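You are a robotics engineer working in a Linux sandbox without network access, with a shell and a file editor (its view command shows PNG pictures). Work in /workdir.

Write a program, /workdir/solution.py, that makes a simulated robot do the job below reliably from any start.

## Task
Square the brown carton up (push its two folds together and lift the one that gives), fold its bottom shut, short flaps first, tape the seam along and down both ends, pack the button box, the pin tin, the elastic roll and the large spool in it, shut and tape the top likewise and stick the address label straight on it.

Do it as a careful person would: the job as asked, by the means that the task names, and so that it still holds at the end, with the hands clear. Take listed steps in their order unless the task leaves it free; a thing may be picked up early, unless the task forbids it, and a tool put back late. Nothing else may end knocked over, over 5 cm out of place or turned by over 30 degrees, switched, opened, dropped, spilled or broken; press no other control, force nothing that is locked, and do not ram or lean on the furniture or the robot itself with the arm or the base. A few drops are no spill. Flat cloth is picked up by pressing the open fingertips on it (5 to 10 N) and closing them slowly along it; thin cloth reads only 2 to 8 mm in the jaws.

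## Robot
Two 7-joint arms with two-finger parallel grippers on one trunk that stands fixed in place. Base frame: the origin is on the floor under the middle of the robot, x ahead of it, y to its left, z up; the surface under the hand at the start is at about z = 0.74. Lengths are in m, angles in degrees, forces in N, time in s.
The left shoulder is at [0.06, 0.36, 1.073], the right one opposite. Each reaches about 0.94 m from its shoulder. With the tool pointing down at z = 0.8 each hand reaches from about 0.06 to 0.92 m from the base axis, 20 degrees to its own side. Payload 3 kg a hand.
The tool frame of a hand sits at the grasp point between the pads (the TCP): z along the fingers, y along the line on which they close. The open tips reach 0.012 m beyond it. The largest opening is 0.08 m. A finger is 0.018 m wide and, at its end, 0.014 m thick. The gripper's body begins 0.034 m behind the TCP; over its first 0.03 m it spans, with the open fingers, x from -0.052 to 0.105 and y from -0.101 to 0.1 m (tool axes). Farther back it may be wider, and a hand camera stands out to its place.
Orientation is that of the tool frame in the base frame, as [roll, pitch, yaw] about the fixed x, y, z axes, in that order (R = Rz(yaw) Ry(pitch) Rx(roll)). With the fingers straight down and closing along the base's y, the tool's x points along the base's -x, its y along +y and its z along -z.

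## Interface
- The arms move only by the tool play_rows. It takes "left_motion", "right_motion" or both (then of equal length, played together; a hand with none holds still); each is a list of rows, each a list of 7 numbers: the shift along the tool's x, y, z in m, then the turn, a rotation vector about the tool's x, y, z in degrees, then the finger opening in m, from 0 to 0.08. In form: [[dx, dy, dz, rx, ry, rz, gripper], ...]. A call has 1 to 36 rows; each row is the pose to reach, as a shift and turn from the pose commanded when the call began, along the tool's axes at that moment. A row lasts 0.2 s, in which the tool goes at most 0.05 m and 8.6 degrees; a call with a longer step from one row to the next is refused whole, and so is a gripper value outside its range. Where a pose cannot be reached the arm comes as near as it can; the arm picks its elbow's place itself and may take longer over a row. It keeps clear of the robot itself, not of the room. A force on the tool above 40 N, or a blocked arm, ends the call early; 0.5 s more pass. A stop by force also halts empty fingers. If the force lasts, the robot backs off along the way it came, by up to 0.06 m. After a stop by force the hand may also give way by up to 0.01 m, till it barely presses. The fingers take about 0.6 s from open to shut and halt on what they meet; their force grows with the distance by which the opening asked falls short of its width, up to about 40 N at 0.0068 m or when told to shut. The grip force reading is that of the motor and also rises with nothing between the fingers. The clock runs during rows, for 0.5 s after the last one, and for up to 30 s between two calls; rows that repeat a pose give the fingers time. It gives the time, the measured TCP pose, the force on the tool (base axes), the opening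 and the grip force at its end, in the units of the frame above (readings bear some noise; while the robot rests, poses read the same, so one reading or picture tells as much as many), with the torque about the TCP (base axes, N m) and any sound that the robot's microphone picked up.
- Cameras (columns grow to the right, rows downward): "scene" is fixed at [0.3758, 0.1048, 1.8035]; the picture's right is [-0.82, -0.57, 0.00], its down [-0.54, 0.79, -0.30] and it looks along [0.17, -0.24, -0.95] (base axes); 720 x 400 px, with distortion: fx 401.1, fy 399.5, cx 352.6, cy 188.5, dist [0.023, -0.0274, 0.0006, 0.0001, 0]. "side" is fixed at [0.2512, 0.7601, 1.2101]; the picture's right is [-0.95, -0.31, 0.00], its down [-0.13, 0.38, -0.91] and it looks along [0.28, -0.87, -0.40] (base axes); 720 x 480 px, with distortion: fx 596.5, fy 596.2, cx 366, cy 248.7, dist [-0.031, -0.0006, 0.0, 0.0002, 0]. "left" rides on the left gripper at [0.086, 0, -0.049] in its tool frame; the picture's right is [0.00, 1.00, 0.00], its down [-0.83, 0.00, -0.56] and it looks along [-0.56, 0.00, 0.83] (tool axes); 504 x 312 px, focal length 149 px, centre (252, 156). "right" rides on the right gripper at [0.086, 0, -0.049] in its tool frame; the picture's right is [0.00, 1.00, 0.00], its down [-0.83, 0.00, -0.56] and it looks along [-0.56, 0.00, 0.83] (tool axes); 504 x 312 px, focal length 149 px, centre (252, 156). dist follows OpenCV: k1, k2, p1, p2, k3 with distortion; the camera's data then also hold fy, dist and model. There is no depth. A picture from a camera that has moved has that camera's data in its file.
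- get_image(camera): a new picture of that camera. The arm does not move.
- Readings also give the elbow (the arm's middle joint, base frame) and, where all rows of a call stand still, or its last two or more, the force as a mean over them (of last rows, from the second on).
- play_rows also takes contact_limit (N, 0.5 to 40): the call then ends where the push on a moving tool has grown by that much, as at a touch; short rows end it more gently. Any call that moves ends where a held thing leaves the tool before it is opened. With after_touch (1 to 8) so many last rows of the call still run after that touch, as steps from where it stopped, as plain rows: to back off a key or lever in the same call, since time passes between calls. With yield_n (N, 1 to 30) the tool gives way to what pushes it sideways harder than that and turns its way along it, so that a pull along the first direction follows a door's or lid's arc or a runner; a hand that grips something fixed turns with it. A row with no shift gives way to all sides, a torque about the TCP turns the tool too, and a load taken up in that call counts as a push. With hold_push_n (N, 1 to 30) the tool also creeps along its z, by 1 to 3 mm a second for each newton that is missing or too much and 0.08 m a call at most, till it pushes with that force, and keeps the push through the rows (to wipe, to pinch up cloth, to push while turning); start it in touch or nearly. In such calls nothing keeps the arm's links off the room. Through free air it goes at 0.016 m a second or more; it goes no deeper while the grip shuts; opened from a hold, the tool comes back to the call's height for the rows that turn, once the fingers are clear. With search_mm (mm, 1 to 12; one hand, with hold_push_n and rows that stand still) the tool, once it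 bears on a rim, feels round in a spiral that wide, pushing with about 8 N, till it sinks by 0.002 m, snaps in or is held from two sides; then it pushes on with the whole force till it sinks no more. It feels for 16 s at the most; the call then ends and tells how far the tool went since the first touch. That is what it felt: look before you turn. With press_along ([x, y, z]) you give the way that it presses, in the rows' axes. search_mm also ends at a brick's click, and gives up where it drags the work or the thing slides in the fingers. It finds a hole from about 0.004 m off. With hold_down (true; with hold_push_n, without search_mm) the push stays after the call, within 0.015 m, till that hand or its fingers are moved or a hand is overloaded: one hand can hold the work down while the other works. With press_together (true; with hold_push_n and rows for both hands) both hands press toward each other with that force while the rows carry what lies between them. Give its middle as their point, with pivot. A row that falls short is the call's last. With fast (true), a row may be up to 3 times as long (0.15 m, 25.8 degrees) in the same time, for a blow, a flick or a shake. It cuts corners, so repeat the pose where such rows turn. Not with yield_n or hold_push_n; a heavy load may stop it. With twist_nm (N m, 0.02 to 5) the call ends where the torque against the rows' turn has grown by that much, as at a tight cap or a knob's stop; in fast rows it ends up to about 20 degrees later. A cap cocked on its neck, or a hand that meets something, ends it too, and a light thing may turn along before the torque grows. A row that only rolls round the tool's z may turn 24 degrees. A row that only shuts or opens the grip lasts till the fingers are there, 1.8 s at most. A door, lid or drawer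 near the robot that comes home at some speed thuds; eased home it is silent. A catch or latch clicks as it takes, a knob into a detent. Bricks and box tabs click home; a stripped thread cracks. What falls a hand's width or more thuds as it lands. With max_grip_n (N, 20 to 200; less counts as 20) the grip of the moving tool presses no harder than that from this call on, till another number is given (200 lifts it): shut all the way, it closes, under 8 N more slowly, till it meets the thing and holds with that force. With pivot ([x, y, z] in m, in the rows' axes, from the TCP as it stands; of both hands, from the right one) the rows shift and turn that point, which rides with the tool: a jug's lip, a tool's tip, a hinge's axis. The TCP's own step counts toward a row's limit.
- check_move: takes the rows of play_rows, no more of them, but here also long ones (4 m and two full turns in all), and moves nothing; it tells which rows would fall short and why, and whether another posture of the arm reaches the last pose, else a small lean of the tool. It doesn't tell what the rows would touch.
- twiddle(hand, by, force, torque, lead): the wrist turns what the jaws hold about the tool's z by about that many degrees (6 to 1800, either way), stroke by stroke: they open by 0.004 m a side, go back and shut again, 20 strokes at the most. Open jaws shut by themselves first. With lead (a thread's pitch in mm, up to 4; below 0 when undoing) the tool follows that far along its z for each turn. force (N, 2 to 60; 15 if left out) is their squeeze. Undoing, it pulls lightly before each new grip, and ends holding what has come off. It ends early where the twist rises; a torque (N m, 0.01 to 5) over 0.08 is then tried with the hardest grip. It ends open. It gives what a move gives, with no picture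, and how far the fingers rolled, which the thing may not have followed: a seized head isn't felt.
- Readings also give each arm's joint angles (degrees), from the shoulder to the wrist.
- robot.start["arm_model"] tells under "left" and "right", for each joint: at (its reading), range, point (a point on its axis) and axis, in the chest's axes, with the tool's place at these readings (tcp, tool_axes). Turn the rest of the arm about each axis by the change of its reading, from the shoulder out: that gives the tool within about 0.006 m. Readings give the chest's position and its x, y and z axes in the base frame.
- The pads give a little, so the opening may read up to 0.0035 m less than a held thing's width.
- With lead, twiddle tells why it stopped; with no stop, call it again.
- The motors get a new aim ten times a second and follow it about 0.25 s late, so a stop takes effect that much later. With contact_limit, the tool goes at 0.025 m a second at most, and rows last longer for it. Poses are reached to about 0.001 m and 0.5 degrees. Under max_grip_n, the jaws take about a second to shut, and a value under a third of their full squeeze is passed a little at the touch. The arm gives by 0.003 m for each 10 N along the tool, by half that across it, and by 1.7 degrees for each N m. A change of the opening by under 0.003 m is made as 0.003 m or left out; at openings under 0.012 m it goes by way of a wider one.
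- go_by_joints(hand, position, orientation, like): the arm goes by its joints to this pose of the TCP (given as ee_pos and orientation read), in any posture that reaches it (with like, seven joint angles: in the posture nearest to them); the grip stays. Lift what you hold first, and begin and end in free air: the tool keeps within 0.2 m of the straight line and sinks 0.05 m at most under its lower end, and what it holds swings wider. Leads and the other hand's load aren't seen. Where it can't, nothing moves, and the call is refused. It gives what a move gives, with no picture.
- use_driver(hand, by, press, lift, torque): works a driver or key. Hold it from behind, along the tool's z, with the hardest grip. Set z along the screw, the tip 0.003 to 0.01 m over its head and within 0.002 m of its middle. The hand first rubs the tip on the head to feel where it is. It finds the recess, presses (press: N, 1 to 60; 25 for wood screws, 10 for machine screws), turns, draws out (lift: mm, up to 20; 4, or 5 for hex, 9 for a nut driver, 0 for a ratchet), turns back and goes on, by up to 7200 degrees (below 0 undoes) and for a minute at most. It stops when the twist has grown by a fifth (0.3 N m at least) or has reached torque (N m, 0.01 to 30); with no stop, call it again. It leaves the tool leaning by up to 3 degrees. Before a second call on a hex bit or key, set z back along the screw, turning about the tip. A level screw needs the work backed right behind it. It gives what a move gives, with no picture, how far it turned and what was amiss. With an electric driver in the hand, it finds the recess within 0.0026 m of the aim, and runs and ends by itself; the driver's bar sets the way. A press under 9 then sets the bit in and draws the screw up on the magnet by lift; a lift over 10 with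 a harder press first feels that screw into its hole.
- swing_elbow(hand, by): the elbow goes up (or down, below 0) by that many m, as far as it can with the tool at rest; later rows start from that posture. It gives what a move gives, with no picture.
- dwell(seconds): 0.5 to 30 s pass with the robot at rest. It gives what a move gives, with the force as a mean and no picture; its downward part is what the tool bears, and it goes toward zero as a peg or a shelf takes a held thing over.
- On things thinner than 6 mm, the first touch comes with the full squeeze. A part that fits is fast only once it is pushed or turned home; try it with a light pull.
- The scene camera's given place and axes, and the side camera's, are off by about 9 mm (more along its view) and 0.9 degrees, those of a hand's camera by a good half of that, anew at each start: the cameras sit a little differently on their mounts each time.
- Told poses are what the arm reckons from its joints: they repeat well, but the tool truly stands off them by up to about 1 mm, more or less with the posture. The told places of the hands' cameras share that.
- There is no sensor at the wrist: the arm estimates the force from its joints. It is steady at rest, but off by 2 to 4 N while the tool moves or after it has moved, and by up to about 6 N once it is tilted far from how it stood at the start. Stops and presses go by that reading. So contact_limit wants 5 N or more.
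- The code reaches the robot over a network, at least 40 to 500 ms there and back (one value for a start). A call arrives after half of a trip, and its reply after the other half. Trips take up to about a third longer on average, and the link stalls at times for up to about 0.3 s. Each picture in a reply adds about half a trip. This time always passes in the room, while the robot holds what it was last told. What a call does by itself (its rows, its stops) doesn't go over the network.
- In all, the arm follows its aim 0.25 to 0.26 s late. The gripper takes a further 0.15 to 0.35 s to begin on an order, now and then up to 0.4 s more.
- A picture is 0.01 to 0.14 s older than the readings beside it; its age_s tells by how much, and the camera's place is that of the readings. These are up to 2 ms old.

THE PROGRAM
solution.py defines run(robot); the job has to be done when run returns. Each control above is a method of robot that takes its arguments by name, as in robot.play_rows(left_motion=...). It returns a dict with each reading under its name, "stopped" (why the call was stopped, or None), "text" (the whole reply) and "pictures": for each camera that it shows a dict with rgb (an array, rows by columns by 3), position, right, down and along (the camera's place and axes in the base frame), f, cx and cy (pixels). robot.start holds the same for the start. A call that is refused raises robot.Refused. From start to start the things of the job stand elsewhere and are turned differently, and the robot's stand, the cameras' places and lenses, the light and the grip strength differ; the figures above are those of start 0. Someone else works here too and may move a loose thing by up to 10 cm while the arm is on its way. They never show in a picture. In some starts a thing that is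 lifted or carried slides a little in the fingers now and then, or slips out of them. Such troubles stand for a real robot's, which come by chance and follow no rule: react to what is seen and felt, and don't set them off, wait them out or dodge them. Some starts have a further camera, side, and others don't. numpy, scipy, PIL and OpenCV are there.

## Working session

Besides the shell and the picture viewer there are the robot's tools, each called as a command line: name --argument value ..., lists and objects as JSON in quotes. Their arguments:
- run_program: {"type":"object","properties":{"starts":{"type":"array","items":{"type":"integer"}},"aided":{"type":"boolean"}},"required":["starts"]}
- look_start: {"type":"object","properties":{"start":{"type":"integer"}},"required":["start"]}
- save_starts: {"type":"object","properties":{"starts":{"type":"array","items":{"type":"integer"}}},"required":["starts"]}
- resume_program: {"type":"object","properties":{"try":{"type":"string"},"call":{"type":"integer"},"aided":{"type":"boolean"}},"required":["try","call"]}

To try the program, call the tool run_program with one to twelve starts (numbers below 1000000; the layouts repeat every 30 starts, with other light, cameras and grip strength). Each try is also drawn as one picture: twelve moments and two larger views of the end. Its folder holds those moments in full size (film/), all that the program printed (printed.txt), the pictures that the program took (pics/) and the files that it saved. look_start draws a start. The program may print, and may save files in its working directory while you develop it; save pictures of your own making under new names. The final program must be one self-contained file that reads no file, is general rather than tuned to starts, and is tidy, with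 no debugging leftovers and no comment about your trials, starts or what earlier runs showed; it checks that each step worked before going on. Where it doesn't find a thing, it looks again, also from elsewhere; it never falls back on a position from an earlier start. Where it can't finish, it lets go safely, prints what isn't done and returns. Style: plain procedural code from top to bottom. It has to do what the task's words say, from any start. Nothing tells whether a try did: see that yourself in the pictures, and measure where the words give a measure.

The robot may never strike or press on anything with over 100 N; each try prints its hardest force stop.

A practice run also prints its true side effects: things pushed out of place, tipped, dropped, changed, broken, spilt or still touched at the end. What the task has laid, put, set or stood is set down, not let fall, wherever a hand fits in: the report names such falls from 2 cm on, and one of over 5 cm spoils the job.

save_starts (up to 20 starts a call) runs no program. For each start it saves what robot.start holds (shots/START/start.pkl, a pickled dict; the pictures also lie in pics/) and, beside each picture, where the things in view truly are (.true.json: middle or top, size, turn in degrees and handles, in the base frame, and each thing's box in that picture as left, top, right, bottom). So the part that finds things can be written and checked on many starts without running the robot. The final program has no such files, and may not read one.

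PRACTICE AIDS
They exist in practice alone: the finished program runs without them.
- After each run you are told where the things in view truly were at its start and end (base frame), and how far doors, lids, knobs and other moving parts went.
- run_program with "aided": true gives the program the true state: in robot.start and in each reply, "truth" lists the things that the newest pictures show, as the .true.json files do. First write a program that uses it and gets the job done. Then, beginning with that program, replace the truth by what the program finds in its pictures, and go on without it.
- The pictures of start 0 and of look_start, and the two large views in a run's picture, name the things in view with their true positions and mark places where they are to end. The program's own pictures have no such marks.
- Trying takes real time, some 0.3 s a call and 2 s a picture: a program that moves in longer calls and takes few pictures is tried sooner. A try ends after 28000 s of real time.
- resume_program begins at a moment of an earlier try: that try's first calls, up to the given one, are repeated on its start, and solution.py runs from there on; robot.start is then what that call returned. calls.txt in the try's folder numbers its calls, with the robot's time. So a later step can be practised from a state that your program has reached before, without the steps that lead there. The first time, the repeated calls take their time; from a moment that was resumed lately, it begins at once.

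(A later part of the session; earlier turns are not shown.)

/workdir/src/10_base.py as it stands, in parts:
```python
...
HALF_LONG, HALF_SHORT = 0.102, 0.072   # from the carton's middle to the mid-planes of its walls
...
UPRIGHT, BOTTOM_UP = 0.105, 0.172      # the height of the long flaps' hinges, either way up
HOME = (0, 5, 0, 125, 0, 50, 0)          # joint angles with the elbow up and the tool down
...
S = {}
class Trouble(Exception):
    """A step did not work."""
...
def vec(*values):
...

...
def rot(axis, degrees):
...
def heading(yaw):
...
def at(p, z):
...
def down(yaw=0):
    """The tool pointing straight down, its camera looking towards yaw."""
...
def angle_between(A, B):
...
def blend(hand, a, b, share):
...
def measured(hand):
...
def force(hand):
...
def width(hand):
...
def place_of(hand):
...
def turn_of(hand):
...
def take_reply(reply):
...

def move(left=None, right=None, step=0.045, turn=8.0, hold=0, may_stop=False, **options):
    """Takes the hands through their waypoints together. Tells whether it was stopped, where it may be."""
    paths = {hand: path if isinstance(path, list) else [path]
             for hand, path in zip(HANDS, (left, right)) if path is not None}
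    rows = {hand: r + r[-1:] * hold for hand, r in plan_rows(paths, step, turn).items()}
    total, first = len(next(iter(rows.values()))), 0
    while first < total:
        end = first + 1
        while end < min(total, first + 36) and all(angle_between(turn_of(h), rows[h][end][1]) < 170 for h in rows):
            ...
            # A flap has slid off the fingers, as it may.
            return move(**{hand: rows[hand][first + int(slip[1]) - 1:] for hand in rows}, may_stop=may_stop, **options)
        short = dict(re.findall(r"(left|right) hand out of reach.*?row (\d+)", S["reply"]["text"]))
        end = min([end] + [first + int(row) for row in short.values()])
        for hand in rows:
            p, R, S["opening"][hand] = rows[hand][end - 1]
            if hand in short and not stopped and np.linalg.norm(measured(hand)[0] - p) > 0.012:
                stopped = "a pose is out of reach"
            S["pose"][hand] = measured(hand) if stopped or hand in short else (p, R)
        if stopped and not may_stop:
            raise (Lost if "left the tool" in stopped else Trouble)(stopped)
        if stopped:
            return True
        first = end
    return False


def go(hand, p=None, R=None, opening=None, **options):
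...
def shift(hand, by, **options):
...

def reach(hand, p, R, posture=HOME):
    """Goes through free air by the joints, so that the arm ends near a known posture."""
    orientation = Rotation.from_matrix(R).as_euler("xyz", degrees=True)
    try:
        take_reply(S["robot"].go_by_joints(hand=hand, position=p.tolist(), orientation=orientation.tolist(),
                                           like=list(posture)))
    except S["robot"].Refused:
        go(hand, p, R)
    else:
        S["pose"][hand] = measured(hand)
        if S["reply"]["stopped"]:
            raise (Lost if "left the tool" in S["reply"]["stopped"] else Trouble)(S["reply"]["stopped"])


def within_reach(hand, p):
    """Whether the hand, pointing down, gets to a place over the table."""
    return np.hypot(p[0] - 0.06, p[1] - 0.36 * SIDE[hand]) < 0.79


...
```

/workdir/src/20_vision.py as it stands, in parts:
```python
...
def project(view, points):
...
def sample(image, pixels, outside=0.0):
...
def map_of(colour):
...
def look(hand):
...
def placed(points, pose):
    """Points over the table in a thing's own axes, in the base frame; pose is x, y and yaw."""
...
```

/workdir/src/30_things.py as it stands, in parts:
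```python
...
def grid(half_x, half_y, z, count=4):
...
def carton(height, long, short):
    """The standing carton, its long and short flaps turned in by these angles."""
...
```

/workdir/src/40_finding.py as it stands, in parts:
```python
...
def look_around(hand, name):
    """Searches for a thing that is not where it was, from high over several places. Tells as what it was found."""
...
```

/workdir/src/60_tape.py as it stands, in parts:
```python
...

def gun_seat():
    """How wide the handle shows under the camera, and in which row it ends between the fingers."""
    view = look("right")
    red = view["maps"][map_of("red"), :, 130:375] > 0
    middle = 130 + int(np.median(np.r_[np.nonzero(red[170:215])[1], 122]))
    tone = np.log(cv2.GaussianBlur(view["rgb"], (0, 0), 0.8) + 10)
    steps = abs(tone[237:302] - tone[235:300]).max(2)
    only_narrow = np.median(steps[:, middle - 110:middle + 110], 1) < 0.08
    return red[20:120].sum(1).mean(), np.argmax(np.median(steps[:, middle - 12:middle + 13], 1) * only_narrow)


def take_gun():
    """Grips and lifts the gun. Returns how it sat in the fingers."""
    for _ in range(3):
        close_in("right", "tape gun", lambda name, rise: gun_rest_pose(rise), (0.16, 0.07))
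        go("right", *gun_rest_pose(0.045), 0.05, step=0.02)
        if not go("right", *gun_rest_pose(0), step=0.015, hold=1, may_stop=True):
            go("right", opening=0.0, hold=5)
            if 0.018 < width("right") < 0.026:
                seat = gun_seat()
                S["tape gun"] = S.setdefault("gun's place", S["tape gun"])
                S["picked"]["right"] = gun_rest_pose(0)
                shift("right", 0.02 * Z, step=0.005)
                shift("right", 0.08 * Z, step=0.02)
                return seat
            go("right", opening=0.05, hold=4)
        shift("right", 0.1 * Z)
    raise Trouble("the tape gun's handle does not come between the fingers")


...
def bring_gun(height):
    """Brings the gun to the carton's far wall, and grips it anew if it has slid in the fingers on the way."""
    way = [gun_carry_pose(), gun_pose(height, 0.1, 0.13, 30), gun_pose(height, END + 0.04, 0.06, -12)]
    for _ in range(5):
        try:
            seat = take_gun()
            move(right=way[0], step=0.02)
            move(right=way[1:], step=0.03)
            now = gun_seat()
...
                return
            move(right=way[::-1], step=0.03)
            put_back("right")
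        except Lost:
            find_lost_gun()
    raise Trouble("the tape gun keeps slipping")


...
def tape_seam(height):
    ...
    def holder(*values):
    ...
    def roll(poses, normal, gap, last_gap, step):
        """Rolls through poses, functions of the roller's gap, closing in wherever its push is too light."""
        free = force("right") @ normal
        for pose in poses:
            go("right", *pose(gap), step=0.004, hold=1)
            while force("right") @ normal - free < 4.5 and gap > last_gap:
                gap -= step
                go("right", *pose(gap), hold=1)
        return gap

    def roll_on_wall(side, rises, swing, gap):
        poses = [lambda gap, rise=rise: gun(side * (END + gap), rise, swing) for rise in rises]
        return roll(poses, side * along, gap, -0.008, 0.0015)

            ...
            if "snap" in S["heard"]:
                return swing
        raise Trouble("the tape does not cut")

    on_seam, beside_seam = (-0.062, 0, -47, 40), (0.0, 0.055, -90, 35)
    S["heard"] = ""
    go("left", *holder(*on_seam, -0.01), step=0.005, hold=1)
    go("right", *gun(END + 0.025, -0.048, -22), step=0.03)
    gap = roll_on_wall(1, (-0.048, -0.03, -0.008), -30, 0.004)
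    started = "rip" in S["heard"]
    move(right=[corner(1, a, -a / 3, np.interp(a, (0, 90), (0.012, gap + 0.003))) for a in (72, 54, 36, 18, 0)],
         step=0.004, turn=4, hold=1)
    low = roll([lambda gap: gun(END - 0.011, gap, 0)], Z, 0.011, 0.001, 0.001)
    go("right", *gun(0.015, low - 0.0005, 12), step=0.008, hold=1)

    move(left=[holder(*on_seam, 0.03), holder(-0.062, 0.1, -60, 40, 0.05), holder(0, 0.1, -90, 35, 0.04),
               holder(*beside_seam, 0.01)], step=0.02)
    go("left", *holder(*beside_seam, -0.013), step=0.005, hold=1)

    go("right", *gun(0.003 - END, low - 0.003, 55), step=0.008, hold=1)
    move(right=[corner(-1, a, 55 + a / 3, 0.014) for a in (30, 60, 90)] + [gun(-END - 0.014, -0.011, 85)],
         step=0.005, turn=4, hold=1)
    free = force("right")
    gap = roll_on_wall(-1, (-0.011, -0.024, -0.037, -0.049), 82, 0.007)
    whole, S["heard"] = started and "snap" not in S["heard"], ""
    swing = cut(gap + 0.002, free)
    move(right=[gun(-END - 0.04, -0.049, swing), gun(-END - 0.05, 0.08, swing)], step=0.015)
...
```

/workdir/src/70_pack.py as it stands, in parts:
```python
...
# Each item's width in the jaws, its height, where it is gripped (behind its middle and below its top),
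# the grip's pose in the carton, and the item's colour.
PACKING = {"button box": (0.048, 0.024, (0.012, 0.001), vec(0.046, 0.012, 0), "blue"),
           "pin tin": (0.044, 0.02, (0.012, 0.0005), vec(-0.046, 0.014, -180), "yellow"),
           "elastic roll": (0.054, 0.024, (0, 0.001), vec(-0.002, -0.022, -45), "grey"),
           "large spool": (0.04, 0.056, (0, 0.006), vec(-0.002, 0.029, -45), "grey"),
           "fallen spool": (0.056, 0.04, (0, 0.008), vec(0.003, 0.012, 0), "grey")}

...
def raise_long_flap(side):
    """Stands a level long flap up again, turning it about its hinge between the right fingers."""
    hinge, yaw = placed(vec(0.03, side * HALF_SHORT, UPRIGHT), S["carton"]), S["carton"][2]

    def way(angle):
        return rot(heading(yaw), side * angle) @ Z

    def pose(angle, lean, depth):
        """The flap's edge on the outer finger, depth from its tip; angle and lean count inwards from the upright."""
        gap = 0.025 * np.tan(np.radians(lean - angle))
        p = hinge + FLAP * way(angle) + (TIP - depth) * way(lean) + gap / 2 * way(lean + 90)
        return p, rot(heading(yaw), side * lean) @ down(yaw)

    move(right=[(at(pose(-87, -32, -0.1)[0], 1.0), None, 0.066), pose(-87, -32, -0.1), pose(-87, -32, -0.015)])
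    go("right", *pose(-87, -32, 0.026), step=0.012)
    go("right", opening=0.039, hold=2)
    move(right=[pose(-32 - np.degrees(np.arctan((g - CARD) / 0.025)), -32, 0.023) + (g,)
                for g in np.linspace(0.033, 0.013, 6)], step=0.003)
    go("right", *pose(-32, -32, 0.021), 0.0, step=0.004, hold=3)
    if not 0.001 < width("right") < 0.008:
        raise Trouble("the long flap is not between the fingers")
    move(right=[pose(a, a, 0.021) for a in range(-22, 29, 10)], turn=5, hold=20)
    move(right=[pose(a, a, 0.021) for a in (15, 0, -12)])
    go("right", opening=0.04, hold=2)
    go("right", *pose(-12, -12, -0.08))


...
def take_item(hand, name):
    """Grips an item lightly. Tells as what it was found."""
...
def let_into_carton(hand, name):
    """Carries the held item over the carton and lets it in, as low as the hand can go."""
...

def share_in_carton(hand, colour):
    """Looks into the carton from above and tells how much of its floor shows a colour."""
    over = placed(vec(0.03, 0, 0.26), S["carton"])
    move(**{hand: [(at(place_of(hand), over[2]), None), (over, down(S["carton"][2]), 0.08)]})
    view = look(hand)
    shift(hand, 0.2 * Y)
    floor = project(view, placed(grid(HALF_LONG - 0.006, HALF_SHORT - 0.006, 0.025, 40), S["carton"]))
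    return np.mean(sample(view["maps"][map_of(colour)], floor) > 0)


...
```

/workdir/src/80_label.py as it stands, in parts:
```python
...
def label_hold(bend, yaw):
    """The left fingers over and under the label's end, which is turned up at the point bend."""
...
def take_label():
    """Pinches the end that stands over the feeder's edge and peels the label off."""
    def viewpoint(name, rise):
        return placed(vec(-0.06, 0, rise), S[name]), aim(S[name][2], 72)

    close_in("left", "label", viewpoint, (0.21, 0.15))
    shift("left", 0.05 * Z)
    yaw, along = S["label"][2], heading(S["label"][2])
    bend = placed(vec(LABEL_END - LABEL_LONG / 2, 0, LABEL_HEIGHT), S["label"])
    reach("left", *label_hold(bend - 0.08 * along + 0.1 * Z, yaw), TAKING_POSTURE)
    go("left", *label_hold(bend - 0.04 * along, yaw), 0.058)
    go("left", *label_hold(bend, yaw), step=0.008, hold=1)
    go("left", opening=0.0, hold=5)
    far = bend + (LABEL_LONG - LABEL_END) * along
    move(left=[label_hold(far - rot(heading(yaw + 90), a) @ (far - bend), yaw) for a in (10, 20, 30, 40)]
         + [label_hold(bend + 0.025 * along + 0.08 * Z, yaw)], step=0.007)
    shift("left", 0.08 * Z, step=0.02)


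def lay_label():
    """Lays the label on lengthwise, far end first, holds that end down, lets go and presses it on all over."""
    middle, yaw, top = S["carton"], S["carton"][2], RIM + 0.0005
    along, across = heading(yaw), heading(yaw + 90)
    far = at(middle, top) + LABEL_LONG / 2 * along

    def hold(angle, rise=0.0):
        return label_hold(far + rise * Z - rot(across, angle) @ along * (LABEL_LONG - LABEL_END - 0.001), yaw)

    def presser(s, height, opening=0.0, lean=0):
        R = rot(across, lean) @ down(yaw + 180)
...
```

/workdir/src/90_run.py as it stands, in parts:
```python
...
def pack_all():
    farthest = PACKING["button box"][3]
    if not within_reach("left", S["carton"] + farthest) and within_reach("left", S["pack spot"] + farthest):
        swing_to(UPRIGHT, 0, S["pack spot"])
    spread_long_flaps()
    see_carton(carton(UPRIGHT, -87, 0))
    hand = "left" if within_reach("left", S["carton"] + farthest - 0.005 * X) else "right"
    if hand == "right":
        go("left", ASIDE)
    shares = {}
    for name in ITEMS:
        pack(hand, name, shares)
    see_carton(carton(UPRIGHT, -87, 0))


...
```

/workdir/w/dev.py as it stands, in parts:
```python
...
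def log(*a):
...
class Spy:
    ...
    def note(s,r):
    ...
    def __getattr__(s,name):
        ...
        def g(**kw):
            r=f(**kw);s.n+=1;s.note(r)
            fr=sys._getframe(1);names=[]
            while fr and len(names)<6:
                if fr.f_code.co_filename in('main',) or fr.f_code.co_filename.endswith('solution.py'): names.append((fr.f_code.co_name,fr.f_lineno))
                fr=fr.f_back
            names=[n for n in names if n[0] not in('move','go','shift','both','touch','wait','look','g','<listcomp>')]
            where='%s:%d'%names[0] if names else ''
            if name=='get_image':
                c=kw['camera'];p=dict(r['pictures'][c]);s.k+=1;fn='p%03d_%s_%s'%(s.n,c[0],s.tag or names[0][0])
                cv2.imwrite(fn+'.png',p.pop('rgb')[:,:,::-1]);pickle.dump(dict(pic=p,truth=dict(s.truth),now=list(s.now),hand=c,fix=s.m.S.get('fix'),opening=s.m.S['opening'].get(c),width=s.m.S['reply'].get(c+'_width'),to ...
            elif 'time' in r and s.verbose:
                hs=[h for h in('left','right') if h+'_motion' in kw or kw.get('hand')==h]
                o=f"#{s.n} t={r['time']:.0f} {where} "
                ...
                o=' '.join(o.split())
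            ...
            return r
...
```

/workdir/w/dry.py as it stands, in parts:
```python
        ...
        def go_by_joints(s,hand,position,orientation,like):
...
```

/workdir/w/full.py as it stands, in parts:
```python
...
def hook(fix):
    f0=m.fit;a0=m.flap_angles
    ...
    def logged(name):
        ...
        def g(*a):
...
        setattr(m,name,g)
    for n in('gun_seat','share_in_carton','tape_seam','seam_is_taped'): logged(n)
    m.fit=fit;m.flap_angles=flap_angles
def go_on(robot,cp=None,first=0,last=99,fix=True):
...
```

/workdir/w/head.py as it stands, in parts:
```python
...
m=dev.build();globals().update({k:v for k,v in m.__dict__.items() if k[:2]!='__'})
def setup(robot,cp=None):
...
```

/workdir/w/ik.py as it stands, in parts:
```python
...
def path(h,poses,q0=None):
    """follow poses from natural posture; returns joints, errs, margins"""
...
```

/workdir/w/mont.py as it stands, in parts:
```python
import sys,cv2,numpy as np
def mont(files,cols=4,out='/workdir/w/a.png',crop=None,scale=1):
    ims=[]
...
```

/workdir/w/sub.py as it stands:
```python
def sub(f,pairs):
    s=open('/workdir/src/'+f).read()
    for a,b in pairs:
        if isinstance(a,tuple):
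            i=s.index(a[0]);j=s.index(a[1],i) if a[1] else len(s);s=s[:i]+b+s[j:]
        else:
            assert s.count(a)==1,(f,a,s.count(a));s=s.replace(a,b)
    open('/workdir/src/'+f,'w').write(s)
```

```bash
cd /workdir; cat > w/e1.py <<'E'
import sys;sys.path.insert(0,'/workdir/w')
from sub import sub
sub('60_tape.py',[(('def gun_seat():','def take_gun():'),'''def gun_seat():
    """How wide the handle shows under the camera, and how sharply it seems to end in each of the lowest rows."""
    view = look("right")
    red = view["maps"][map_of("red"), :, 130:375] > 0
    middle = 130 + int(np.median(np.r_[np.nonzero(red[170:215])[1], 122]))
    tone = np.log(cv2.GaussianBlur(view["rgb"], (0, 0), 0.8) + 10)
    steps = abs(tone[-75:] - tone[-77:-2]).max(2)
    only_narrow = np.median(steps[:, middle - 110:middle + 110], 1) < 0.08
    return red[20:120].sum(1).mean(), np.median(steps[:, middle - 12:middle + 13], 1) * only_narrow


def sits_alike(before, now):
    end = np.argmax(before[1])
    ends_alike = before[1][end] < 0.25 or now[1][max(end - 7, 0):end + 3].max() >= 0.6 * now[1].max()
    return ends_alike and abs(now[0] - before[0]) < 0.14 * before[0]


'''),
('''            now = gun_seat()
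            if abs(now[0] - seat[0]) < 0.14 * seat[0] and -8 < now[1] - seat[1] < 2:
''','''            if sits_alike(seat, gun_seat()):
'''),
(('''        """Rolls through poses''','    def roll_on_wall'),'''        """Rolls through poses, functions of the roller's gap, closing in till it pushes or pries the jaws."""
        free, jaws = force("right") @ normal, width("right")
        for pose in poses:
            go("right", *pose(gap), step=0.004, hold=1)
            while force("right") @ normal - free < 4.5 and width("right") < jaws + 0.0005 and gap > last_gap:
                gap -= step
                go("right", *pose(gap), hold=1)
        return gap

'''),
('(-0.048, -0.03, -0.008), -30, 0.004)','(-0.048, -0.03, -0.008), -30, 0.008)'),
('''    go("left", *holder(*beside_seam, -0.013), step=0.005, hold=1)
''','''    for rise in (-0.007, -0.0095, -0.012, -0.014):
        if go("left", *holder(*beside_seam, rise), step=0.005, hold=1, may_stop=True) or force("left")[2] > 16:
            break
''')])
sub('70_pack.py',[('vec(0.03, side * HALF_SHORT, UPRIGHT)','vec(0.03, side * (HALF_SHORT - 0.004), UPRIGHT)'),
('turn=5, hold=20)','turn=5, hold=20, may_stop=True)'),
(('def share_in_carton',None),'''def colours_in_carton(hand):
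    """Looks into the carton from above and tells how much of its floor shows each colour."""
    over = placed(vec(0.03, 0, 0.26), S["carton"])
    move(**{hand: [(at(place_of(hand), over[2]), None), (over, down(S["carton"][2]), 0.08)]})
    view = look(hand)
    shift(hand, 0.2 * Y)
    floor = project(view, placed(grid(HALF_LONG - 0.006, HALF_SHORT - 0.006, 0.025, 40), S["carton"]))
    return {colour: np.mean(sample(view["maps"][map_of(colour)], floor) > 0) for colour in COLOURS}


def pack(hand, name, before):
    """Puts an item in the carton. Takes and returns the shares of the colours to be seen in there."""
    colour, least = PACKING[name][4]
    S["waiting"].remove(name)
    for _ in range(4):
        name = take_item(hand, name)
        try:
            let_into_carton(hand, name)
            return colours_in_carton(hand)
        except Lost:
            S["picked"].pop(hand, None)
        S[name] = at(place_of(hand), S[name][2])
        now = colours_in_carton(hand)
        if now[colour] > before.get(colour, 0) + least:
            return now
        name = look_around(hand, name)
    raise Trouble(f"the {name} keeps slipping")
'''),
("and the item's colour.","and the item's colour with the least share of the floor that it covers."),
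('0), "blue")','0), ("blue", 0.03))'),('180), "yellow")','180), ("yellow", 0.01))'),
('-0.022, -45), "grey")','-0.022, -45), ("grey", 0.03))'),('0.029, -45), "grey")','0.029, -45), ("grey", 0.03))'),('0.012, 0), "grey")','0.012, 0), ("grey", 0.03))')])
sub('90_run.py',[('        pack(hand, name, shares)','        shares = pack(hand, name, shares)')])
sub('10_base.py',[(('def reach(','def within_reach'),'''def by_joints(hand, p, R, posture):
    """Goes through free air by the joints, so that the arm ends near a known posture. Tells whether it could."""
    orientation = Rotation.from_matrix(R).as_euler("xyz", degrees=True)
    try:
        take_reply(S["robot"].go_by_joints(hand=hand, position=p.tolist(), orientation=orientation.tolist(),
                                           like=list(posture)))
    except S["robot"].Refused:
        return False
    S["pose"][hand] = measured(hand)
    if S["reply"]["stopped"]:
        raise (Lost if "left the tool" in S["reply"]["stopped"] else Trouble)(S["reply"]["stopped"])
    return True


def reach(hand, p, R, posture=HOME):
    """Goes by the joints: directly, else from higher up and nearer. Failing that, it goes in a straight line."""
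    for _ in range(3):
        if by_joints(hand, p, R, posture):
            return
        here = place_of(hand)
        go(hand, at(here + 0.3 * (p - here), max(p[2], min(here[2] + 0.04, 1.1))), may_stop=True)
    go(hand, p, R)


''')])
E
python w/e1.py; python - <<'E'
s=open('/workdir/w/full.py').read()
s=s.replace("r=f(*a);dev.log('   VAL',name,np.round(np.array(r,float),3));return r","r=f(*a);dev.log('   VAL',name,{k:round(float(r[k]),3) for k in('blue','yellow','grey')} if isinstance(r,dict) else (int(r[0]),int(np.argmax(r[1])),round(float(r[1].max()),2)) if name=='gun_seat' else r);return r").replace("'share_in_carton'","'colours_in_carton','sits_alike'")
open('/workdir/w/full.py','w').write(s)
s=open('/workdir/w/dev.py').read()
s=s.replace("            r=f(**kw);s.n+=1;s.note(r)\n","            try: r=f(**kw)\n            except s.Refused as e: log('   REFUSED',name,kw.get('hand'),str(e)[:300]);raise\n            s.n+=1;s.note(r)\n").replace("'wait','look',","'wait','look','by_joints',")
open('/workdir/w/dev.py','w').write(s)
E
cat > solution.py <<'E'
import sys;sys.path.insert(0,'/workdir/w');import full
def run(robot): full.go_on(robot,cp='090_start49/cp_10.pkl',first=10,fix=False)
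E
```

```text
(no output)
```

resume_program --try "090_start49" --call 450 --aided true

```text
start 49: the program ran to its end; ended at 1000 s after 21 calls; force stops 0; side effects: np label is still touched; button box was let fall 4 cm into its place; pin tin was let fall 3 cm into its place; elastic roll was let fall 3 cm into its place; picture: runs/092_start49/film.png
truly, at the start (base frame, m): brown carton middle [0.636, -0.137, 0.742], turned -84.0 degrees; button box middle [0.596, 0.202, 0.76], turned -87.0 degrees; brown carton inside top [0.591, -0.141, 0.813], turned -84.0 degrees; pin tin middle [0.596, 0.098, 0.758], turned -95.0 degrees; elastic roll middle [0.684, 0.202, 0.76], turned -90.0 degrees; large spool middle [0.684, 0.098, 0.776], turned -90.0 degrees; address label middle [0.833, 0.18, 0.815], turned -116.0 degrees; notions board middle [0.64, 0.15, 0.744], turned -90.0 degrees; brown carton back wall middle [0.65, -0.276, 0.751], turned to 178.0 degrees (shut 90.0, open 0.0); brown carton back bottom flap middle [0.564, -0.284, 0.751], turned to 0.0 degrees (shut 90.0, open 0.0); brown carton right wall middle [0.653, -0.306, 0.744], turned to 2.0 degrees (shut 90.0, open 0.0); brown carton right bottom flap middle [0.571, -0.314, 0.744], turned to -0.0 degrees (shut 90.0, open 0.0); brown carton back top flap middle [0.736, -0.267, 0.751], turned to 0.0 degrees (shut 90.0, open 0.0); brown carton right top flap middle [0.735, -0.298, 0.744], turned to -0.0 degrees (shut 90.0, open 0.0); brown carton front bottom flap middle [0.55, -0.145, 0.742], turned to 0.0 degrees (shut 90.0, open 0.0); brown carton left wall middle [0.633, -0.107, 0.748], turned to 2.0 degrees (shut 90.0, open 0.0)
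truly, at the end (base frame, m): brown carton middle [0.631, -0.138, 0.792], turned -7.0 degrees; button box middle [0.685, -0.208, 0.759], turned -5.0 degrees; brown carton inside top [0.622, -0.209, 0.748], turned -7.0 degrees; pin tin middle [0.568, -0.191, 0.757], turned 172.0 degrees; elastic roll middle [0.621, -0.233, 0.756], turned -103.0 degrees; large spool middle [0.627, -0.186, 0.772], turned -96.0 degrees; address label middle [0.7, -0.123, 1.024], turned -110.0 degrees; brown carton front top flap middle [0.627, -0.173, 0.843], turned to 90.3 degrees (shut 90.0, open 0.0); brown carton right top flap middle [0.69, -0.218, 0.839], turned to 90.0 degrees (shut 90.0, open 0.0); brown carton back top flap middle [0.623, -0.245, 0.843], turned to 90.2 degrees (shut 90.0, open 0.0); brown carton left top flap middle [0.559, -0.2, 0.839], turned to 90.0 degrees (shut 90.0, open 0.0); brown carton right wall middle [0.726, -0.222, 0.792], turned to 87.9 degrees (shut 90.0, open 0.0); brown carton left wall middle [0.524, -0.197, 0.792], turned to 87.9 degrees (shut 90.0, open 0.0); brown carton back wall middle [0.618, -0.281, 0.792], turned to 92.1 degrees (shut 90.0, open 0.0); brown carton front bottom flap middle [0.627, -0.173, 0.742], turned to 90.0 degrees (shut 90.0, open 0.0); brown carton right bottom flap middle [0.69, -0.218, 0.745], turned to 89.7 degrees (shut 90.0, open 0.0)
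truly, parts that move: brown carton back wall turns from 90 (shut) to 0 (open) degrees: 178 at the start, 45.2 to 178 on the way, 92.1 at the end; brown carton back bottom flap turns from 90 (shut) to 0 (open) degrees: 0 at the start, -0.4 to 90.4 on the way, 90 at the end; brown carton right wall turns from 90 (shut) to 0 (open) degrees: 2 at the start, 2 to 134.8 on the way, 87.9 at the end; brown carton right bottom flap turns from 90 (shut) to 0 (open) degrees: -0 at the start, -0 to 150.2 on the way, 89.7 at the end; brown carton back top flap turns from 90 (shut) to 0 (open) degrees: 0 at the start, -151.4 to 90.4 on the way, 90.2 at the end; brown carton right top flap turns from 90 (shut) to 0 (open) degrees: -0 at the start, -0 to 149.3 on the way, 90 at the end; brown carton front bottom flap turns from 90 (shut) to 0 (open) degrees: 0 at the start, 0 to 90.4 on the way, 90 at the end; brown carton left wall turns from 90 (shut) to 0 (open) degrees: 2 at the start, 2 to 134.8 on the way, 87.9 at the end
TROUBLE in labelling call 466 : a pose is out of reach ['stick_label:1614', 'lay_label:1475', 'reach:238']
cps {} t=999
```

```bash
cd /workdir; grep REFUSED runs/092_start49/log.txt; python w/lg.py 092.49 461 470 j | cut -c1-190
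```

```text
   REFUSED go_by_joints left it found no way there; nothing moved
   REFUSED go_by_joints left it found no way there; nothing moved
   REFUSED go_by_joints left it found no way there; nothing moved
#461 take_label:1457 L[.814 .188 .915] F[-3 0 -1] w.3 j[-10 51 17 78 -119 -11 4] C[.631,-.138,.792] -7/90 ~label[.853,.171,.871]/-115/50
#462 take_label:1459 L[.814 .188 .995] F[-2 0 -2] w.3 j[10 45 -11 72 -115 -26 19] ~label[.853,.17,.952]/-115/47
REFUSED go_by_joints left it found no way there; nothing moved
#463 reach:237 L[.753 .07 1.035] F[-1 1 -2] w.3 j[33 36 -25 81 -119 -22 34] ~label[.791,.053,.992]/-115/48
REFUSED go_by_joints left it found no way there; nothing moved
#464 reach:237 L[.71 -.014 1.074] F[-2 0 0] w.3 j[56 40 -46 75 -125 -28 57] ~label[.748,-.031,1.03]/-115/50
REFUSED go_by_joints left it found no way there; nothing moved
#465 reach:237 L[.681 -.071 1.098] F[-2 0 -2] w.3 j[62 44 -49 64 -139 -33 78] ~label[.719,-.088,1.055]/-115/49
#466 reach:238 L[.66 -.11 1.068] F[-3 -1 -1] w.3 j[65 49 -43 58 -164 -32 109] !! left hand out of reach: row 2 (row 2: joint 5, 6 at its end; short by .022 m and 2.0 degrees) ~label[.7,-.123
```

```bash
cd /workdir; cat > solution.py <<'E'
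import sys;sys.path.insert(0,'/workdir/w')
from head import *
def run(robot):
    setup(robot,'090_start49/cp_10.pkl')
    m.take_label()
    yaw=S['carton'][2];far=m.at(S['carton'],m.RIM)+m.LABEL_LONG/2*m.heading(yaw)
    p,R=m.label_hold(far+0.07*m.Z-m.rot(m.heading(yaw+90),52)@m.heading(yaw)*(m.LABEL_LONG-m.LABEL_END-0.001),yaw)
    J=lambda:S['reply']['left_joint angles']
    p0,R0=S['pose']['left'];print(J())
    for turn in (15,30,45):
        m.go('left',p0-0.04*X,m.rot(Z,turn)@R0,may_stop=True);print(turn,J())
        if m.by_joints('left',p,R,m.LAYING_POSTURE): print('ok',J());break
E
```

```text
(no output)
```

resume_program --try "090_start49" --call 450 --aided true

```text
start 49: the program ran to its end; ended at 998 s after 16 calls; force stops 0; side effects: np label is still touched; button box was let fall 4 cm into its place; pin tin was let fall 3 cm into its place; elastic roll was let fall 3 cm into its place; picture: runs/093_start49/film.png
truly, at the start (base frame, m): brown carton middle [0.636, -0.137, 0.742], turned -84.0 degrees; button box middle [0.596, 0.202, 0.76], turned -87.0 degrees; brown carton inside top [0.591, -0.141, 0.813], turned -84.0 degrees; pin tin middle [0.596, 0.098, 0.758], turned -95.0 degrees; elastic roll middle [0.684, 0.202, 0.76], turned -90.0 degrees; large spool middle [0.684, 0.098, 0.776], turned -90.0 degrees; address label middle [0.833, 0.18, 0.815], turned -116.0 degrees; notions board middle [0.64, 0.15, 0.744], turned -90.0 degrees; brown carton back wall middle [0.65, -0.276, 0.751], turned to 178.0 degrees (shut 90.0, open 0.0); brown carton back bottom flap middle [0.564, -0.284, 0.751], turned to 0.0 degrees (shut 90.0, open 0.0); brown carton right wall middle [0.653, -0.306, 0.744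], turned to 2.0 degrees (shut 90.0, open 0.0); brown carton right bottom flap middle [0.571, -0.314, 0.744], turned to -0.0 degrees (shut 90.0, open 0.0); brown carton back top flap middle [0.736, -0.267, 0.751], turned to 0.0 degrees (shut 90.0, open 0.0); brown carton right top flap middle [0.735, -0.298, 0.744], turned to -0.0 degrees (shut 90.0, open 0.0); brown carton front bottom flap middle [0.55, -0.145, 0.742], turned to 0.0 degrees (shut 90.0, open 0.0); brown carton left wall middle [0.633, -0.107, 0.748], turned to 2.0 degrees (shut 90.0, open 0.0)
truly, at the end (base frame, m): brown carton middle [0.631, -0.138, 0.792], turned -7.0 degrees; address label middle [0.652, -0.211, 0.951], turned -95.0 degrees; brown carton front top flap middle [0.627, -0.173, 0.843], turned to 90.3 degrees (shut 90.0, open 0.0); brown carton back top flap middle [0.623, -0.245, 0.843], turned to 90.2 degrees (shut 90.0, open 0.0); brown carton left top flap middle [0.559, -0.2, 0.839], turned to 90.0 degrees (shut 90.0, open 0.0); brown carton right top flap middle [0.69, -0.218, 0.839], turned to 90.0 degrees (shut 90.0, open 0.0); brown carton back wall middle [0.618, -0.281, 0.792], turned to 92.1 degrees (shut 90.0, open 0.0); brown carton left wall middle [0.524, -0.197, 0.792], turned to 87.9 degrees (shut 90.0, open 0.0); brown carton right wall middle [0.726, -0.222, 0.792], turned to 87.9 degrees (shut 90.0, open 0.0); brown carton back bottom flap middle [0.623, -0.245, 0.742], turned to 90.0 degrees (shut 90.0, open 0.0); red tape gun middle [0.722, -0.504, 0.769], turned 1.0 degrees; orange shorts middle [0.825, -0.694, 0.782], its own corners (two of the hem, then the upper outer ends) [[0.777, -0.667, 0.741], [0.812, -0.751, 0.741], [0.863, -0.719, 0.744], [0.862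, -0.669, 0.741]], the middle of its top edge [0.899, -0.675, 0.742], 19% lying open; notions board middle [0.64, 0.15, 0.744], turned -90.0 degrees
truly, parts that move: brown carton back wall turns from 90 (shut) to 0 (open) degrees: 178 at the start, 92.1 to 178 on the way, 92.1 at the end; brown carton back bottom flap turns from 90 (shut) to 0 (open) degrees: 0 at the start, 0 to 90 on the way, 90 at the end; brown carton right wall turns from 90 (shut) to 0 (open) degrees: 2 at the start, 2 to 87.9 on the way, 87.9 at the end; brown carton right bottom flap turns from 90 (shut) to 0 (open) degrees: -0 at the start, -0 to -0 on the way, -0 at the end; brown carton back top flap turns from 90 (shut) to 0 (open) degrees: 0 at the start, 0 to 90.2 on the way, 90.2 at the end; brown carton right top flap turns from 90 (shut) to 0 (open) degrees: -0 at the start, -0 to 90 on the way, 90 at the end; brown carton front bottom flap turns from 90 (shut) to 0 (open) degrees: 0 at the start, 0 to 90 on the way, 90 at the end; brown carton left wall turns from 90 (shut) to 0 (open) degrees: 2 at the start, 2 to 87.9 on the way, 87.9 at the end
[12.0, 45.0, -14.2, 72.2, -112.9, -27.0, 18.8]
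15 [13.6, 30.7, -9.0, 95.0, -110.0, -6.8, 20.7]
30 [24.9, 27.9, -17.8, 102.8, -85.6, 5.5, 10.8]
ok [37.7, 37.3, 15.4, 87.6, -79.7, 41.2, 9.8]
```

```bash
cd /workdir; cat > w/e1.py <<'E'
import sys;sys.path.insert(0,'/workdir/w')
from sub import sub
old=open('/workdir/old/src_090/10_base.py').read()
sub('10_base.py',[(('def by_joints(','def within_reach'),old[old.index('def reach('):old.index('def within_reach')])])
sub('80_label.py',[('''    shift("left", 0.08 * Z, step=0.02)
''','''    shift("left", 0.08 * Z, step=0.02)
    for _ in range(5):
        # The way to the carton is open only to a wrist that is bent forwards.
        if S["reply"]["left_joint angles"][5] < 5:
            go("left", place_of("left") - 0.015 * X, rot(Z, 15) @ turn_of("left"), may_stop=True)
''')])
E
python w/e1.py; cat > solution.py <<'E'
import sys;sys.path.insert(0,'/workdir/w');import full
def run(robot): full.go_on(robot,cp='090_start49/cp_10.pkl',first=10,fix=False)
E
sed -n 1,107p src/30_things.py
```

```text
# ---------------------------------------------------------------- what the things look like

BOARD, LABEL_HEIGHT = 0.008, 0.075           # over the table
LABEL_LONG, LABEL_SHORT = 0.114, 0.076
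HUB = vec(0.035, 0.008, 0)                   # of the gun's roll, from the gun's middle, the roller lying ahead


def grid(half_x, half_y, z, count=4):
    return corners(np.linspace(-half_x, half_x, count), np.linspace(-half_y, half_y, count), (z,))


def rim(half_x, half_y, z, count=5):
    return np.array([p for p in grid(half_x, half_y, z, count) if abs(p[0]) == half_x or abs(p[1]) == half_y])


def sides(low, high):
    """The faces between two rectangles that lie one over the other."""
    return [np.array([low[k - 1], low[k], high[k], high[k - 1]]) for k in range(4)]


def on_face(face):
    shares = (0.08, 0.36, 0.64, 0.92)
    return np.array([face[0] + a * (face[1] - face[0]) + b * (face[3] - face[0]) for a in shares for b in shares])


def slab(half_x, half_y, z, colour, margin):
    return np.vstack([edges(*rectangle(half_x, half_y, z), closed=True, spacing=(half_x + half_y) / 14),
                      patch(grid(half_x - margin, half_y - margin, z), colour, 30),
                      patch(rim(half_x + margin, half_y + margin, z), colour, -30)])


def block(half_x, half_y, foot, top, colour):
    low, high = rectangle(half_x, half_y, foot), rectangle(half_x, half_y, top)
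    model = np.vstack([edges(*high, closed=True), edges(*low, closed=True),
                       patch(grid(half_x - 0.004, half_y - 0.004, top), colour, 40),
                       patch(rim(half_x + 0.005, half_y + 0.005, top), colour, -20),
                       patch(rim(half_x + 0.005, half_y + 0.005, foot), colour, -20)])
    return model, [high] + sides(low, high)


def reel(radius, top):
    return np.vstack([edges(*circle(radius, top), closed=True), patch(circle(radius - 0.005, top, 12), "white", 15),
                      patch(circle(radius + 0.005, top, 12), "white", -15)]), []


def tape_gun():
    handle, roller = vec(-0.087, -0.0172, 0), vec(0.143, -0.051, 0)
    return np.vstack([edges(*(HUB + circle(0.0355, 0.054)), closed=True),
                      edges(*(handle + rectangle(0.064, 0.0105, 0.037))[[0, 3, 2, 1]], spacing=0.008),
                      patch(HUB + circle(0.028, 0.054, 12), "red", 20),
                      patch(HUB + circle(0.045, 0.054, 12), "amber", 20),
                      patch(handle + grid(0.05, 0.005, 0.037), "red", 20),
                      patch(handle + corners((-0.05, -0.02, 0.01), (-0.035, 0.035), (0.025,)), "red", -10),
                      patch(roller + circle(0.004, 0.054, 4), "dark", 10)]), []


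def label_on_feeder():
    feeder = corners(np.linspace(-0.014, 0.066, 4), (0.049, -0.049), (LABEL_HEIGHT,))
    return np.vstack([slab(LABEL_LONG / 2, LABEL_SHORT / 2, LABEL_HEIGHT, "white", 0.005), patch(feeder, "dark", 20)]), []


def board():
    return np.vstack([slab(0.1, 0.085, BOARD, "walnut", 0.007), patch(rim(0.093, 0.078, BOARD, 7), "wood", -15),
                      patch(rim(0.107, 0.092, BOARD, 7), "wood", 15)]), []


def lying_reel(radius, length):
    """A reel on its side, its axis along y."""
    arc = np.array([radius * rot(Y, angle) @ Z for angle in range(-90, 91, 30)]) + (BOARD + radius) * Z
    end, side = length / 2 * Y, (radius - 0.001) * X
    return np.vstack([edges(*(arc + end)), edges(*(arc - end)),
                      *[edges(*(way * side + (BOARD + radius) * Z + np.outer((1, -1), end))) for way in (1, -1)],
                      patch(np.vstack([arc[2:5] + share * end for share in (-0.8, -0.3, 0.3, 0.8)]), "grey", 25),
                      patch(rim(radius + 0.008, length / 2 + 0.009, BOARD + radius), "grey", -25)]), []


def table_edge():
    ys = np.linspace(-0.35, 0.35, 20)
    return np.vstack([edges((0, -0.35, 0), (0, 0.35, 0), spacing=0.01), patch(corners((0.01,), ys, (0,)), "wood", 10),
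                      patch(corners((-0.01,), ys, (0,)), "wood", -10)]), []


def flap(height, way, angle):
    """The face of the flap on the side way of a standing carton, turned in by angle."""
    half = vec(HALF_LONG, HALF_SHORT, 0)
    hinge, side = way * half + (height - 0.004 * abs(way[0])) * Z, np.cross(Z, way) * (half - 0.0055)
    out = FLAP * rot(side, -angle) @ Z
    return np.array([hinge - side, hinge + side, hinge + side + out, hinge - side + out])


def carton(height, long, short):
    """The standing carton, its long and short flaps turned in by these angles."""
    half = HALF_LONG + CARD / 2, HALF_SHORT + CARD / 2
    low, high = rectangle(*half, 0), rectangle(*half, height - 0.004)
    walls = sides(low, high)
    flaps = [flap(height, side * way, angle) for way, angle in ((Y, long), (X, short)) for side in (1, -1)]
    parts = [edges(*low, closed=True), patch(rim(half[0] + 0.008, half[1] + 0.008, 0, 7), "card", -60),
             patch(np.vstack([on_face(wall) for wall in walls]), "card", 80)]
    parts += [edges(a, b) for a, b in zip(low, high)]
    if long == 90:
        top = height + CARD / 2
        parts += [edges(*rectangle(HALF_LONG - 0.0055, HALF_SHORT, top), closed=True),
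                  edges((0.02 - HALF_LONG, 0, top), (HALF_LONG - 0.01, 0, top)),
                  patch(grid(HALF_LONG - 0.008, HALF_SHORT - 0.008, top), "card", 40)]
    return np.vstack(parts), walls + flaps
```

resume_program --try "090_start49" --call 450 --aided true

```text
start 49: the program ran to its end; ended at 998 s after 19 calls; force stops 0; side effects: np label is still touched; button box was let fall 4 cm into its place; pin tin was let fall 3 cm into its place; elastic roll was let fall 3 cm into its place; picture: runs/094_start49/film.png
truly, at the start (base frame, m): brown carton middle [0.636, -0.137, 0.742], turned -84.0 degrees; button box middle [0.596, 0.202, 0.76], turned -87.0 degrees; brown carton inside top [0.591, -0.141, 0.813], turned -84.0 degrees; pin tin middle [0.596, 0.098, 0.758], turned -95.0 degrees; elastic roll middle [0.684, 0.202, 0.76], turned -90.0 degrees; large spool middle [0.684, 0.098, 0.776], turned -90.0 degrees; address label middle [0.833, 0.18, 0.815], turned -116.0 degrees; notions board middle [0.64, 0.15, 0.744], turned -90.0 degrees; brown carton back wall middle [0.65, -0.276, 0.751], turned to 178.0 degrees (shut 90.0, open 0.0); brown carton back bottom flap middle [0.564, -0.284, 0.751], turned to 0.0 degrees (shut 90.0, open 0.0); brown carton right wall middle [0.653, -0.306, 0.744], turned to 2.0 degrees (shut 90.0, open 0.0); brown carton right bottom flap middle [0.571, -0.314, 0.744], turned to -0.0 degrees (shut 90.0, open 0.0); brown carton back top flap middle [0.736, -0.267, 0.751], turned to 0.0 degrees (shut 90.0, open 0.0); brown carton right top flap middle [0.735, -0.298, 0.744], turned to -0.0 degrees (shut 90.0, open 0.0); brown carton front bottom flap middle [0.55, -0.145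, 0.742], turned to 0.0 degrees (shut 90.0, open 0.0); brown carton left wall middle [0.633, -0.107, 0.748], turned to 2.0 degrees (shut 90.0, open 0.0)
truly, at the end (base frame, m): brown carton middle [0.631, -0.138, 0.792], turned -7.0 degrees; address label middle [0.809, 0.205, 0.951], turned -71.0 degrees; label feeder middle [0.857, 0.169, 0.777], turned -116.0 degrees; notions board middle [0.64, 0.15, 0.744], turned -90.0 degrees; grey cardigan middle [0.845, 0.359, 0.768], its own corners (two of the hem, then the upper outer ends) [[0.853, 0.433, 0.743], [0.915, 0.28, 0.743], [0.844, 0.305, 0.745], [0.788, 0.361, 0.742]], the middle of its top edge [0.902, 0.387, 0.742], 16% lying open; red tape gun middle [0.722, -0.504, 0.769], turned 1.0 degrees; small neck band middle [1.05, 0.148, 0.742], its own corners [[1.015, 0.069, 0.741], [1.081, 0.068, 0.741], [1.084, 0.069, 0.742], [1.018, 0.068, 0.743]], 56% lying open; brown carton back top flap middle [0.623, -0.245, 0.843], turned to 90.2 degrees (shut 90.0, open 0.0); brown carton back wall middle [0.618, -0.281, 0.792], turned to 92.1 degrees (shut 90.0, open 0.0); brown carton front top flap middle [0.627, -0.173, 0.843], turned to 90.3 degrees (shut 90.0, open 0.0); brown carton left top flap middle [0.559, -0.2, 0.839], turned to 90.0 degrees (shut 90.0, open 0.0); brown carton right top flap middle [0.69, -0.218, 0.839], turned to 90.0 degrees (shut 90.0, open 0.0); orange shorts middle [0.825, -0.694, 0.782], its own corners (two of the hem, then the upper outer ends) [[0.777, -0.667, 0.741], [0.812, -0.751, 0.741], [0.863, -0.719, 0.744], [0.862, -0.669, 0.741]], the middle of its top edge [0.899, -0.675, 0.742], 19% lying open
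truly, parts that move: brown carton back wall turns from 90 (shut) to 0 (open) degrees: 178 at the start, 92.1 to 178 on the way, 92.1 at the end; brown carton back bottom flap turns from 90 (shut) to 0 (open) degrees: 0 at the start, 0 to 0 on the way, 0 at the end; brown carton right wall turns from 90 (shut) to 0 (open) degrees: 2 at the start, 2 to 87.9 on the way, 87.9 at the end; brown carton right bottom flap turns from 90 (shut) to 0 (open) degrees: -0 at the start, -0 to -0 on the way, -0 at the end; brown carton back top flap turns from 90 (shut) to 0 (open) degrees: 0 at the start, 0 to 90.2 on the way, 90.2 at the end; brown carton right top flap turns from 90 (shut) to 0 (open) degrees: -0 at the start, -0 to 90 on the way, 90 at the end; brown carton front bottom flap turns from 90 (shut) to 0 (open) degrees: 0 at the start, 0 to 90 on the way, 90 at the end; brown carton left wall turns from 90 (shut) to 0 (open) degrees: 2 at the start, 2 to 87.9 on the way, 87.9 at the end
TROUBLE in labelling call 466 : row 1 steps farther than a row can; nothing moved ['stick_label:1607', 'take_label:1453', 'go:199']
cps {} t=997
```

```bash
cd /workdir; python w/lg.py 094.49 461 470 j | cut -c1-290
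```

```text
#461 take_label:1447 L[.814 .188 .914] F[-2 1 -1] w.3 j[-10 51 17 79 -114 -11 -1] C[.631,-.138,.792] -7/90 ~label[.853,.172,.871]/-116/49
#462 take_label:1449 L[.815 .187 .994] F[-3 -1 -2] w.3 j[13 45 -16 72 -112 -28 19] ~label[.854,.17,.952]/-116/48
#463 take_label:1453 L[.8 .188 .995] F[-1 2 -2] w.3 j[28 39 -29 84 -111 -17 33] ~label[.841,.182,.951]/-101/50
#464 take_label:1453 L[.785 .189 .996] F[-3 1 -1] w.3 j[53 53 -64 82 -115 -25 69] ~label[.827,.193,.951]/-86/50
#465 take_label:1453 L[.769 .189 .994] F[-3 1 -1] w.3 j[58 63 -68 69 -146 -33 119] ~label[.809,.204,.951]/-71/49
#466 take_label:1453 L[.769 .189 .994] F[-2 1 -1] w.3 j[58 63 -69 69 -146 -33 119] !! left hand out of reach: row 1 (row 1: joint 6, 7 at its end; short by .007 m and 8.0 degrees)
REFUSED play_rows None row 1 steps farther than a row can; nothing moved
```

```bash
cd /workdir; cat > w/e1.py <<'E'
import sys;sys.path.insert(0,'/workdir/w')
from sub import sub
sub('80_label.py',[(('    shift("left", 0.08 * Z, step=0.02)\n','\n\ndef lay_label'),'''    shift("left", 0.08 * Z - np.clip(place_of("left")[0] - 0.62, 0, 0.12) * X, step=0.02)
''')])
sub('10_base.py',[('''def move(left=None''','''def catch_up(hand, rows):
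    """The rows, cut down to a row's longest step, for a hand that has fallen behind them."""
    last, cut = S["pose"][hand], []
    for p, R, grip in rows:
        share = 1 / max(1, np.linalg.norm(p - last[0]) / 0.049, angle_between(last[1], R) / 8.3)
        last = blend(hand, last, (p, R), share)
        cut.append(last + (grip,))
    return cut


def move(left=None'''),
('''            S["pose"][hand] = measured(hand) if stopped or hand in short else (p, R)
''','''            S["pose"][hand] = measured(hand) if stopped or hand in short else (p, R)
            if hand in short:
                rows[hand][end:] = catch_up(hand, rows[hand][end:])
''')])
E
python w/e1.py
```

```text
(no output)
```

resume_program --try "090_start49" --call 450 --aided true

```text
start 49: the program ran to its end; ended at 1048 s after 32 calls; force stops 0; side effects: button box was let fall 4 cm into its place; pin tin was let fall 3 cm into its place; elastic roll was let fall 3 cm into its place; picture: runs/095_start49/film.png
truly, at the start (base frame, m): brown carton middle [0.636, -0.137, 0.742], turned -84.0 degrees; button box middle [0.596, 0.202, 0.76], turned -87.0 degrees; brown carton inside top [0.591, -0.141, 0.813], turned -84.0 degrees; pin tin middle [0.596, 0.098, 0.758], turned -95.0 degrees; elastic roll middle [0.684, 0.202, 0.76], turned -90.0 degrees; large spool middle [0.684, 0.098, 0.776], turned -90.0 degrees; address label middle [0.833, 0.18, 0.815], turned -116.0 degrees; notions board middle [0.64, 0.15, 0.744], turned -90.0 degrees; brown carton back wall middle [0.65, -0.276, 0.751], turned to 178.0 degrees (shut 90.0, open 0.0); brown carton back bottom flap middle [0.564, -0.284, 0.751], turned to 0.0 degrees (shut 90.0, open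 0.0); brown carton right wall middle [0.653, -0.306, 0.744], turned to 2.0 degrees (shut 90.0, open 0.0); brown carton right bottom flap middle [0.571, -0.314, 0.744], turned to -0.0 degrees (shut 90.0, open 0.0); brown carton back top flap middle [0.736, -0.267, 0.751], turned to 0.0 degrees (shut 90.0, open 0.0); brown carton right top flap middle [0.735, -0.298, 0.744], turned to -0.0 degrees (shut 90.0, open 0.0); brown carton front bottom flap middle [0.55, -0.145, 0.742], turned to 0.0 degrees (shut 90.0, open 0.0); brown carton left wall middle [0.633, -0.107, 0.748], turned to 2.0 degrees (shut 90.0, open 0.0)
truly, at the end (base frame, m): brown carton middle [0.631, -0.136, 0.792], turned -7.0 degrees; address label middle [0.624, -0.206, 0.845], turned -95.0 degrees; notions board middle [0.64, 0.15, 0.744], turned -90.0 degrees; red tape gun middle [0.722, -0.504, 0.769], turned 1.0 degrees; brown carton front top flap middle [0.627, -0.172, 0.843], turned to 90.3 degrees (shut 90.0, open 0.0); brown carton back top flap middle [0.623, -0.244, 0.843], turned to 90.2 degrees (shut 90.0, open 0.0); brown carton back wall middle [0.619, -0.279, 0.792], turned to 92.1 degrees (shut 90.0, open 0.0); brown carton left top flap middle [0.559, -0.199, 0.839], turned to 90.0 degrees (shut 90.0, open 0.0); label feeder middle [0.857, 0.169, 0.777], turned -116.0 degrees; orange shorts middle [0.825, -0.694, 0.782], its own corners (two of the hem, then the upper outer ends) [[0.777, -0.667, 0.741], [0.812, -0.751, 0.741], [0.863, -0.719, 0.744], [0.862, -0.669, 0.741]], the middle of its top edge [0.899, -0.675, 0.742], 19% lying open; brown carton right top flap middle [0.691, -0.217, 0.839], turned to 90.0 degrees (shut 90.0, open 0.0); brown carton left wall middle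 [0.524, -0.195, 0.792], turned to 87.9 degrees (shut 90.0, open 0.0)
truly, parts that move: brown carton back wall turns from 90 (shut) to 0 (open) degrees: 178 at the start, 92.1 to 178 on the way, 92.1 at the end; brown carton back bottom flap turns from 90 (shut) to 0 (open) degrees: 0 at the start, 0 to 90 on the way, 90 at the end; brown carton right wall turns from 90 (shut) to 0 (open) degrees: 2 at the start, 2 to 87.9 on the way, 87.9 at the end; brown carton right bottom flap turns from 90 (shut) to 0 (open) degrees: -0 at the start, -0 to -0 on the way, -0 at the end; brown carton back top flap turns from 90 (shut) to 0 (open) degrees: 0 at the start, 0 to 90.2 on the way, 90.2 at the end; brown carton right top flap turns from 90 (shut) to 0 (open) degrees: -0 at the start, -0 to 90 on the way, 90 at the end; brown carton front bottom flap turns from 90 (shut) to 0 (open) degrees: 0 at the start, 0 to 90 on the way, 90 at the end; brown carton left wall turns from 90 (shut) to 0 (open) degrees: 2 at the start, 2 to 87.9 on the way, 87.9 at the end
cps {11: 482} t=1047
```

```bash
cd /workdir; python - <<'E'
import cv2,numpy as np
im=cv2.imread('runs/090_start32/film.png');print(im.shape)
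o=[]
for r in ('090_start32','095_start49'):
    im=cv2.imread(f'runs/{r}/film.png');h=im.shape[0];o.append(im[int(h*0.58):])
cv2.imwrite('w/a.png',np.vstack(o))
E
```

```text
(1000, 1280, 3)
```

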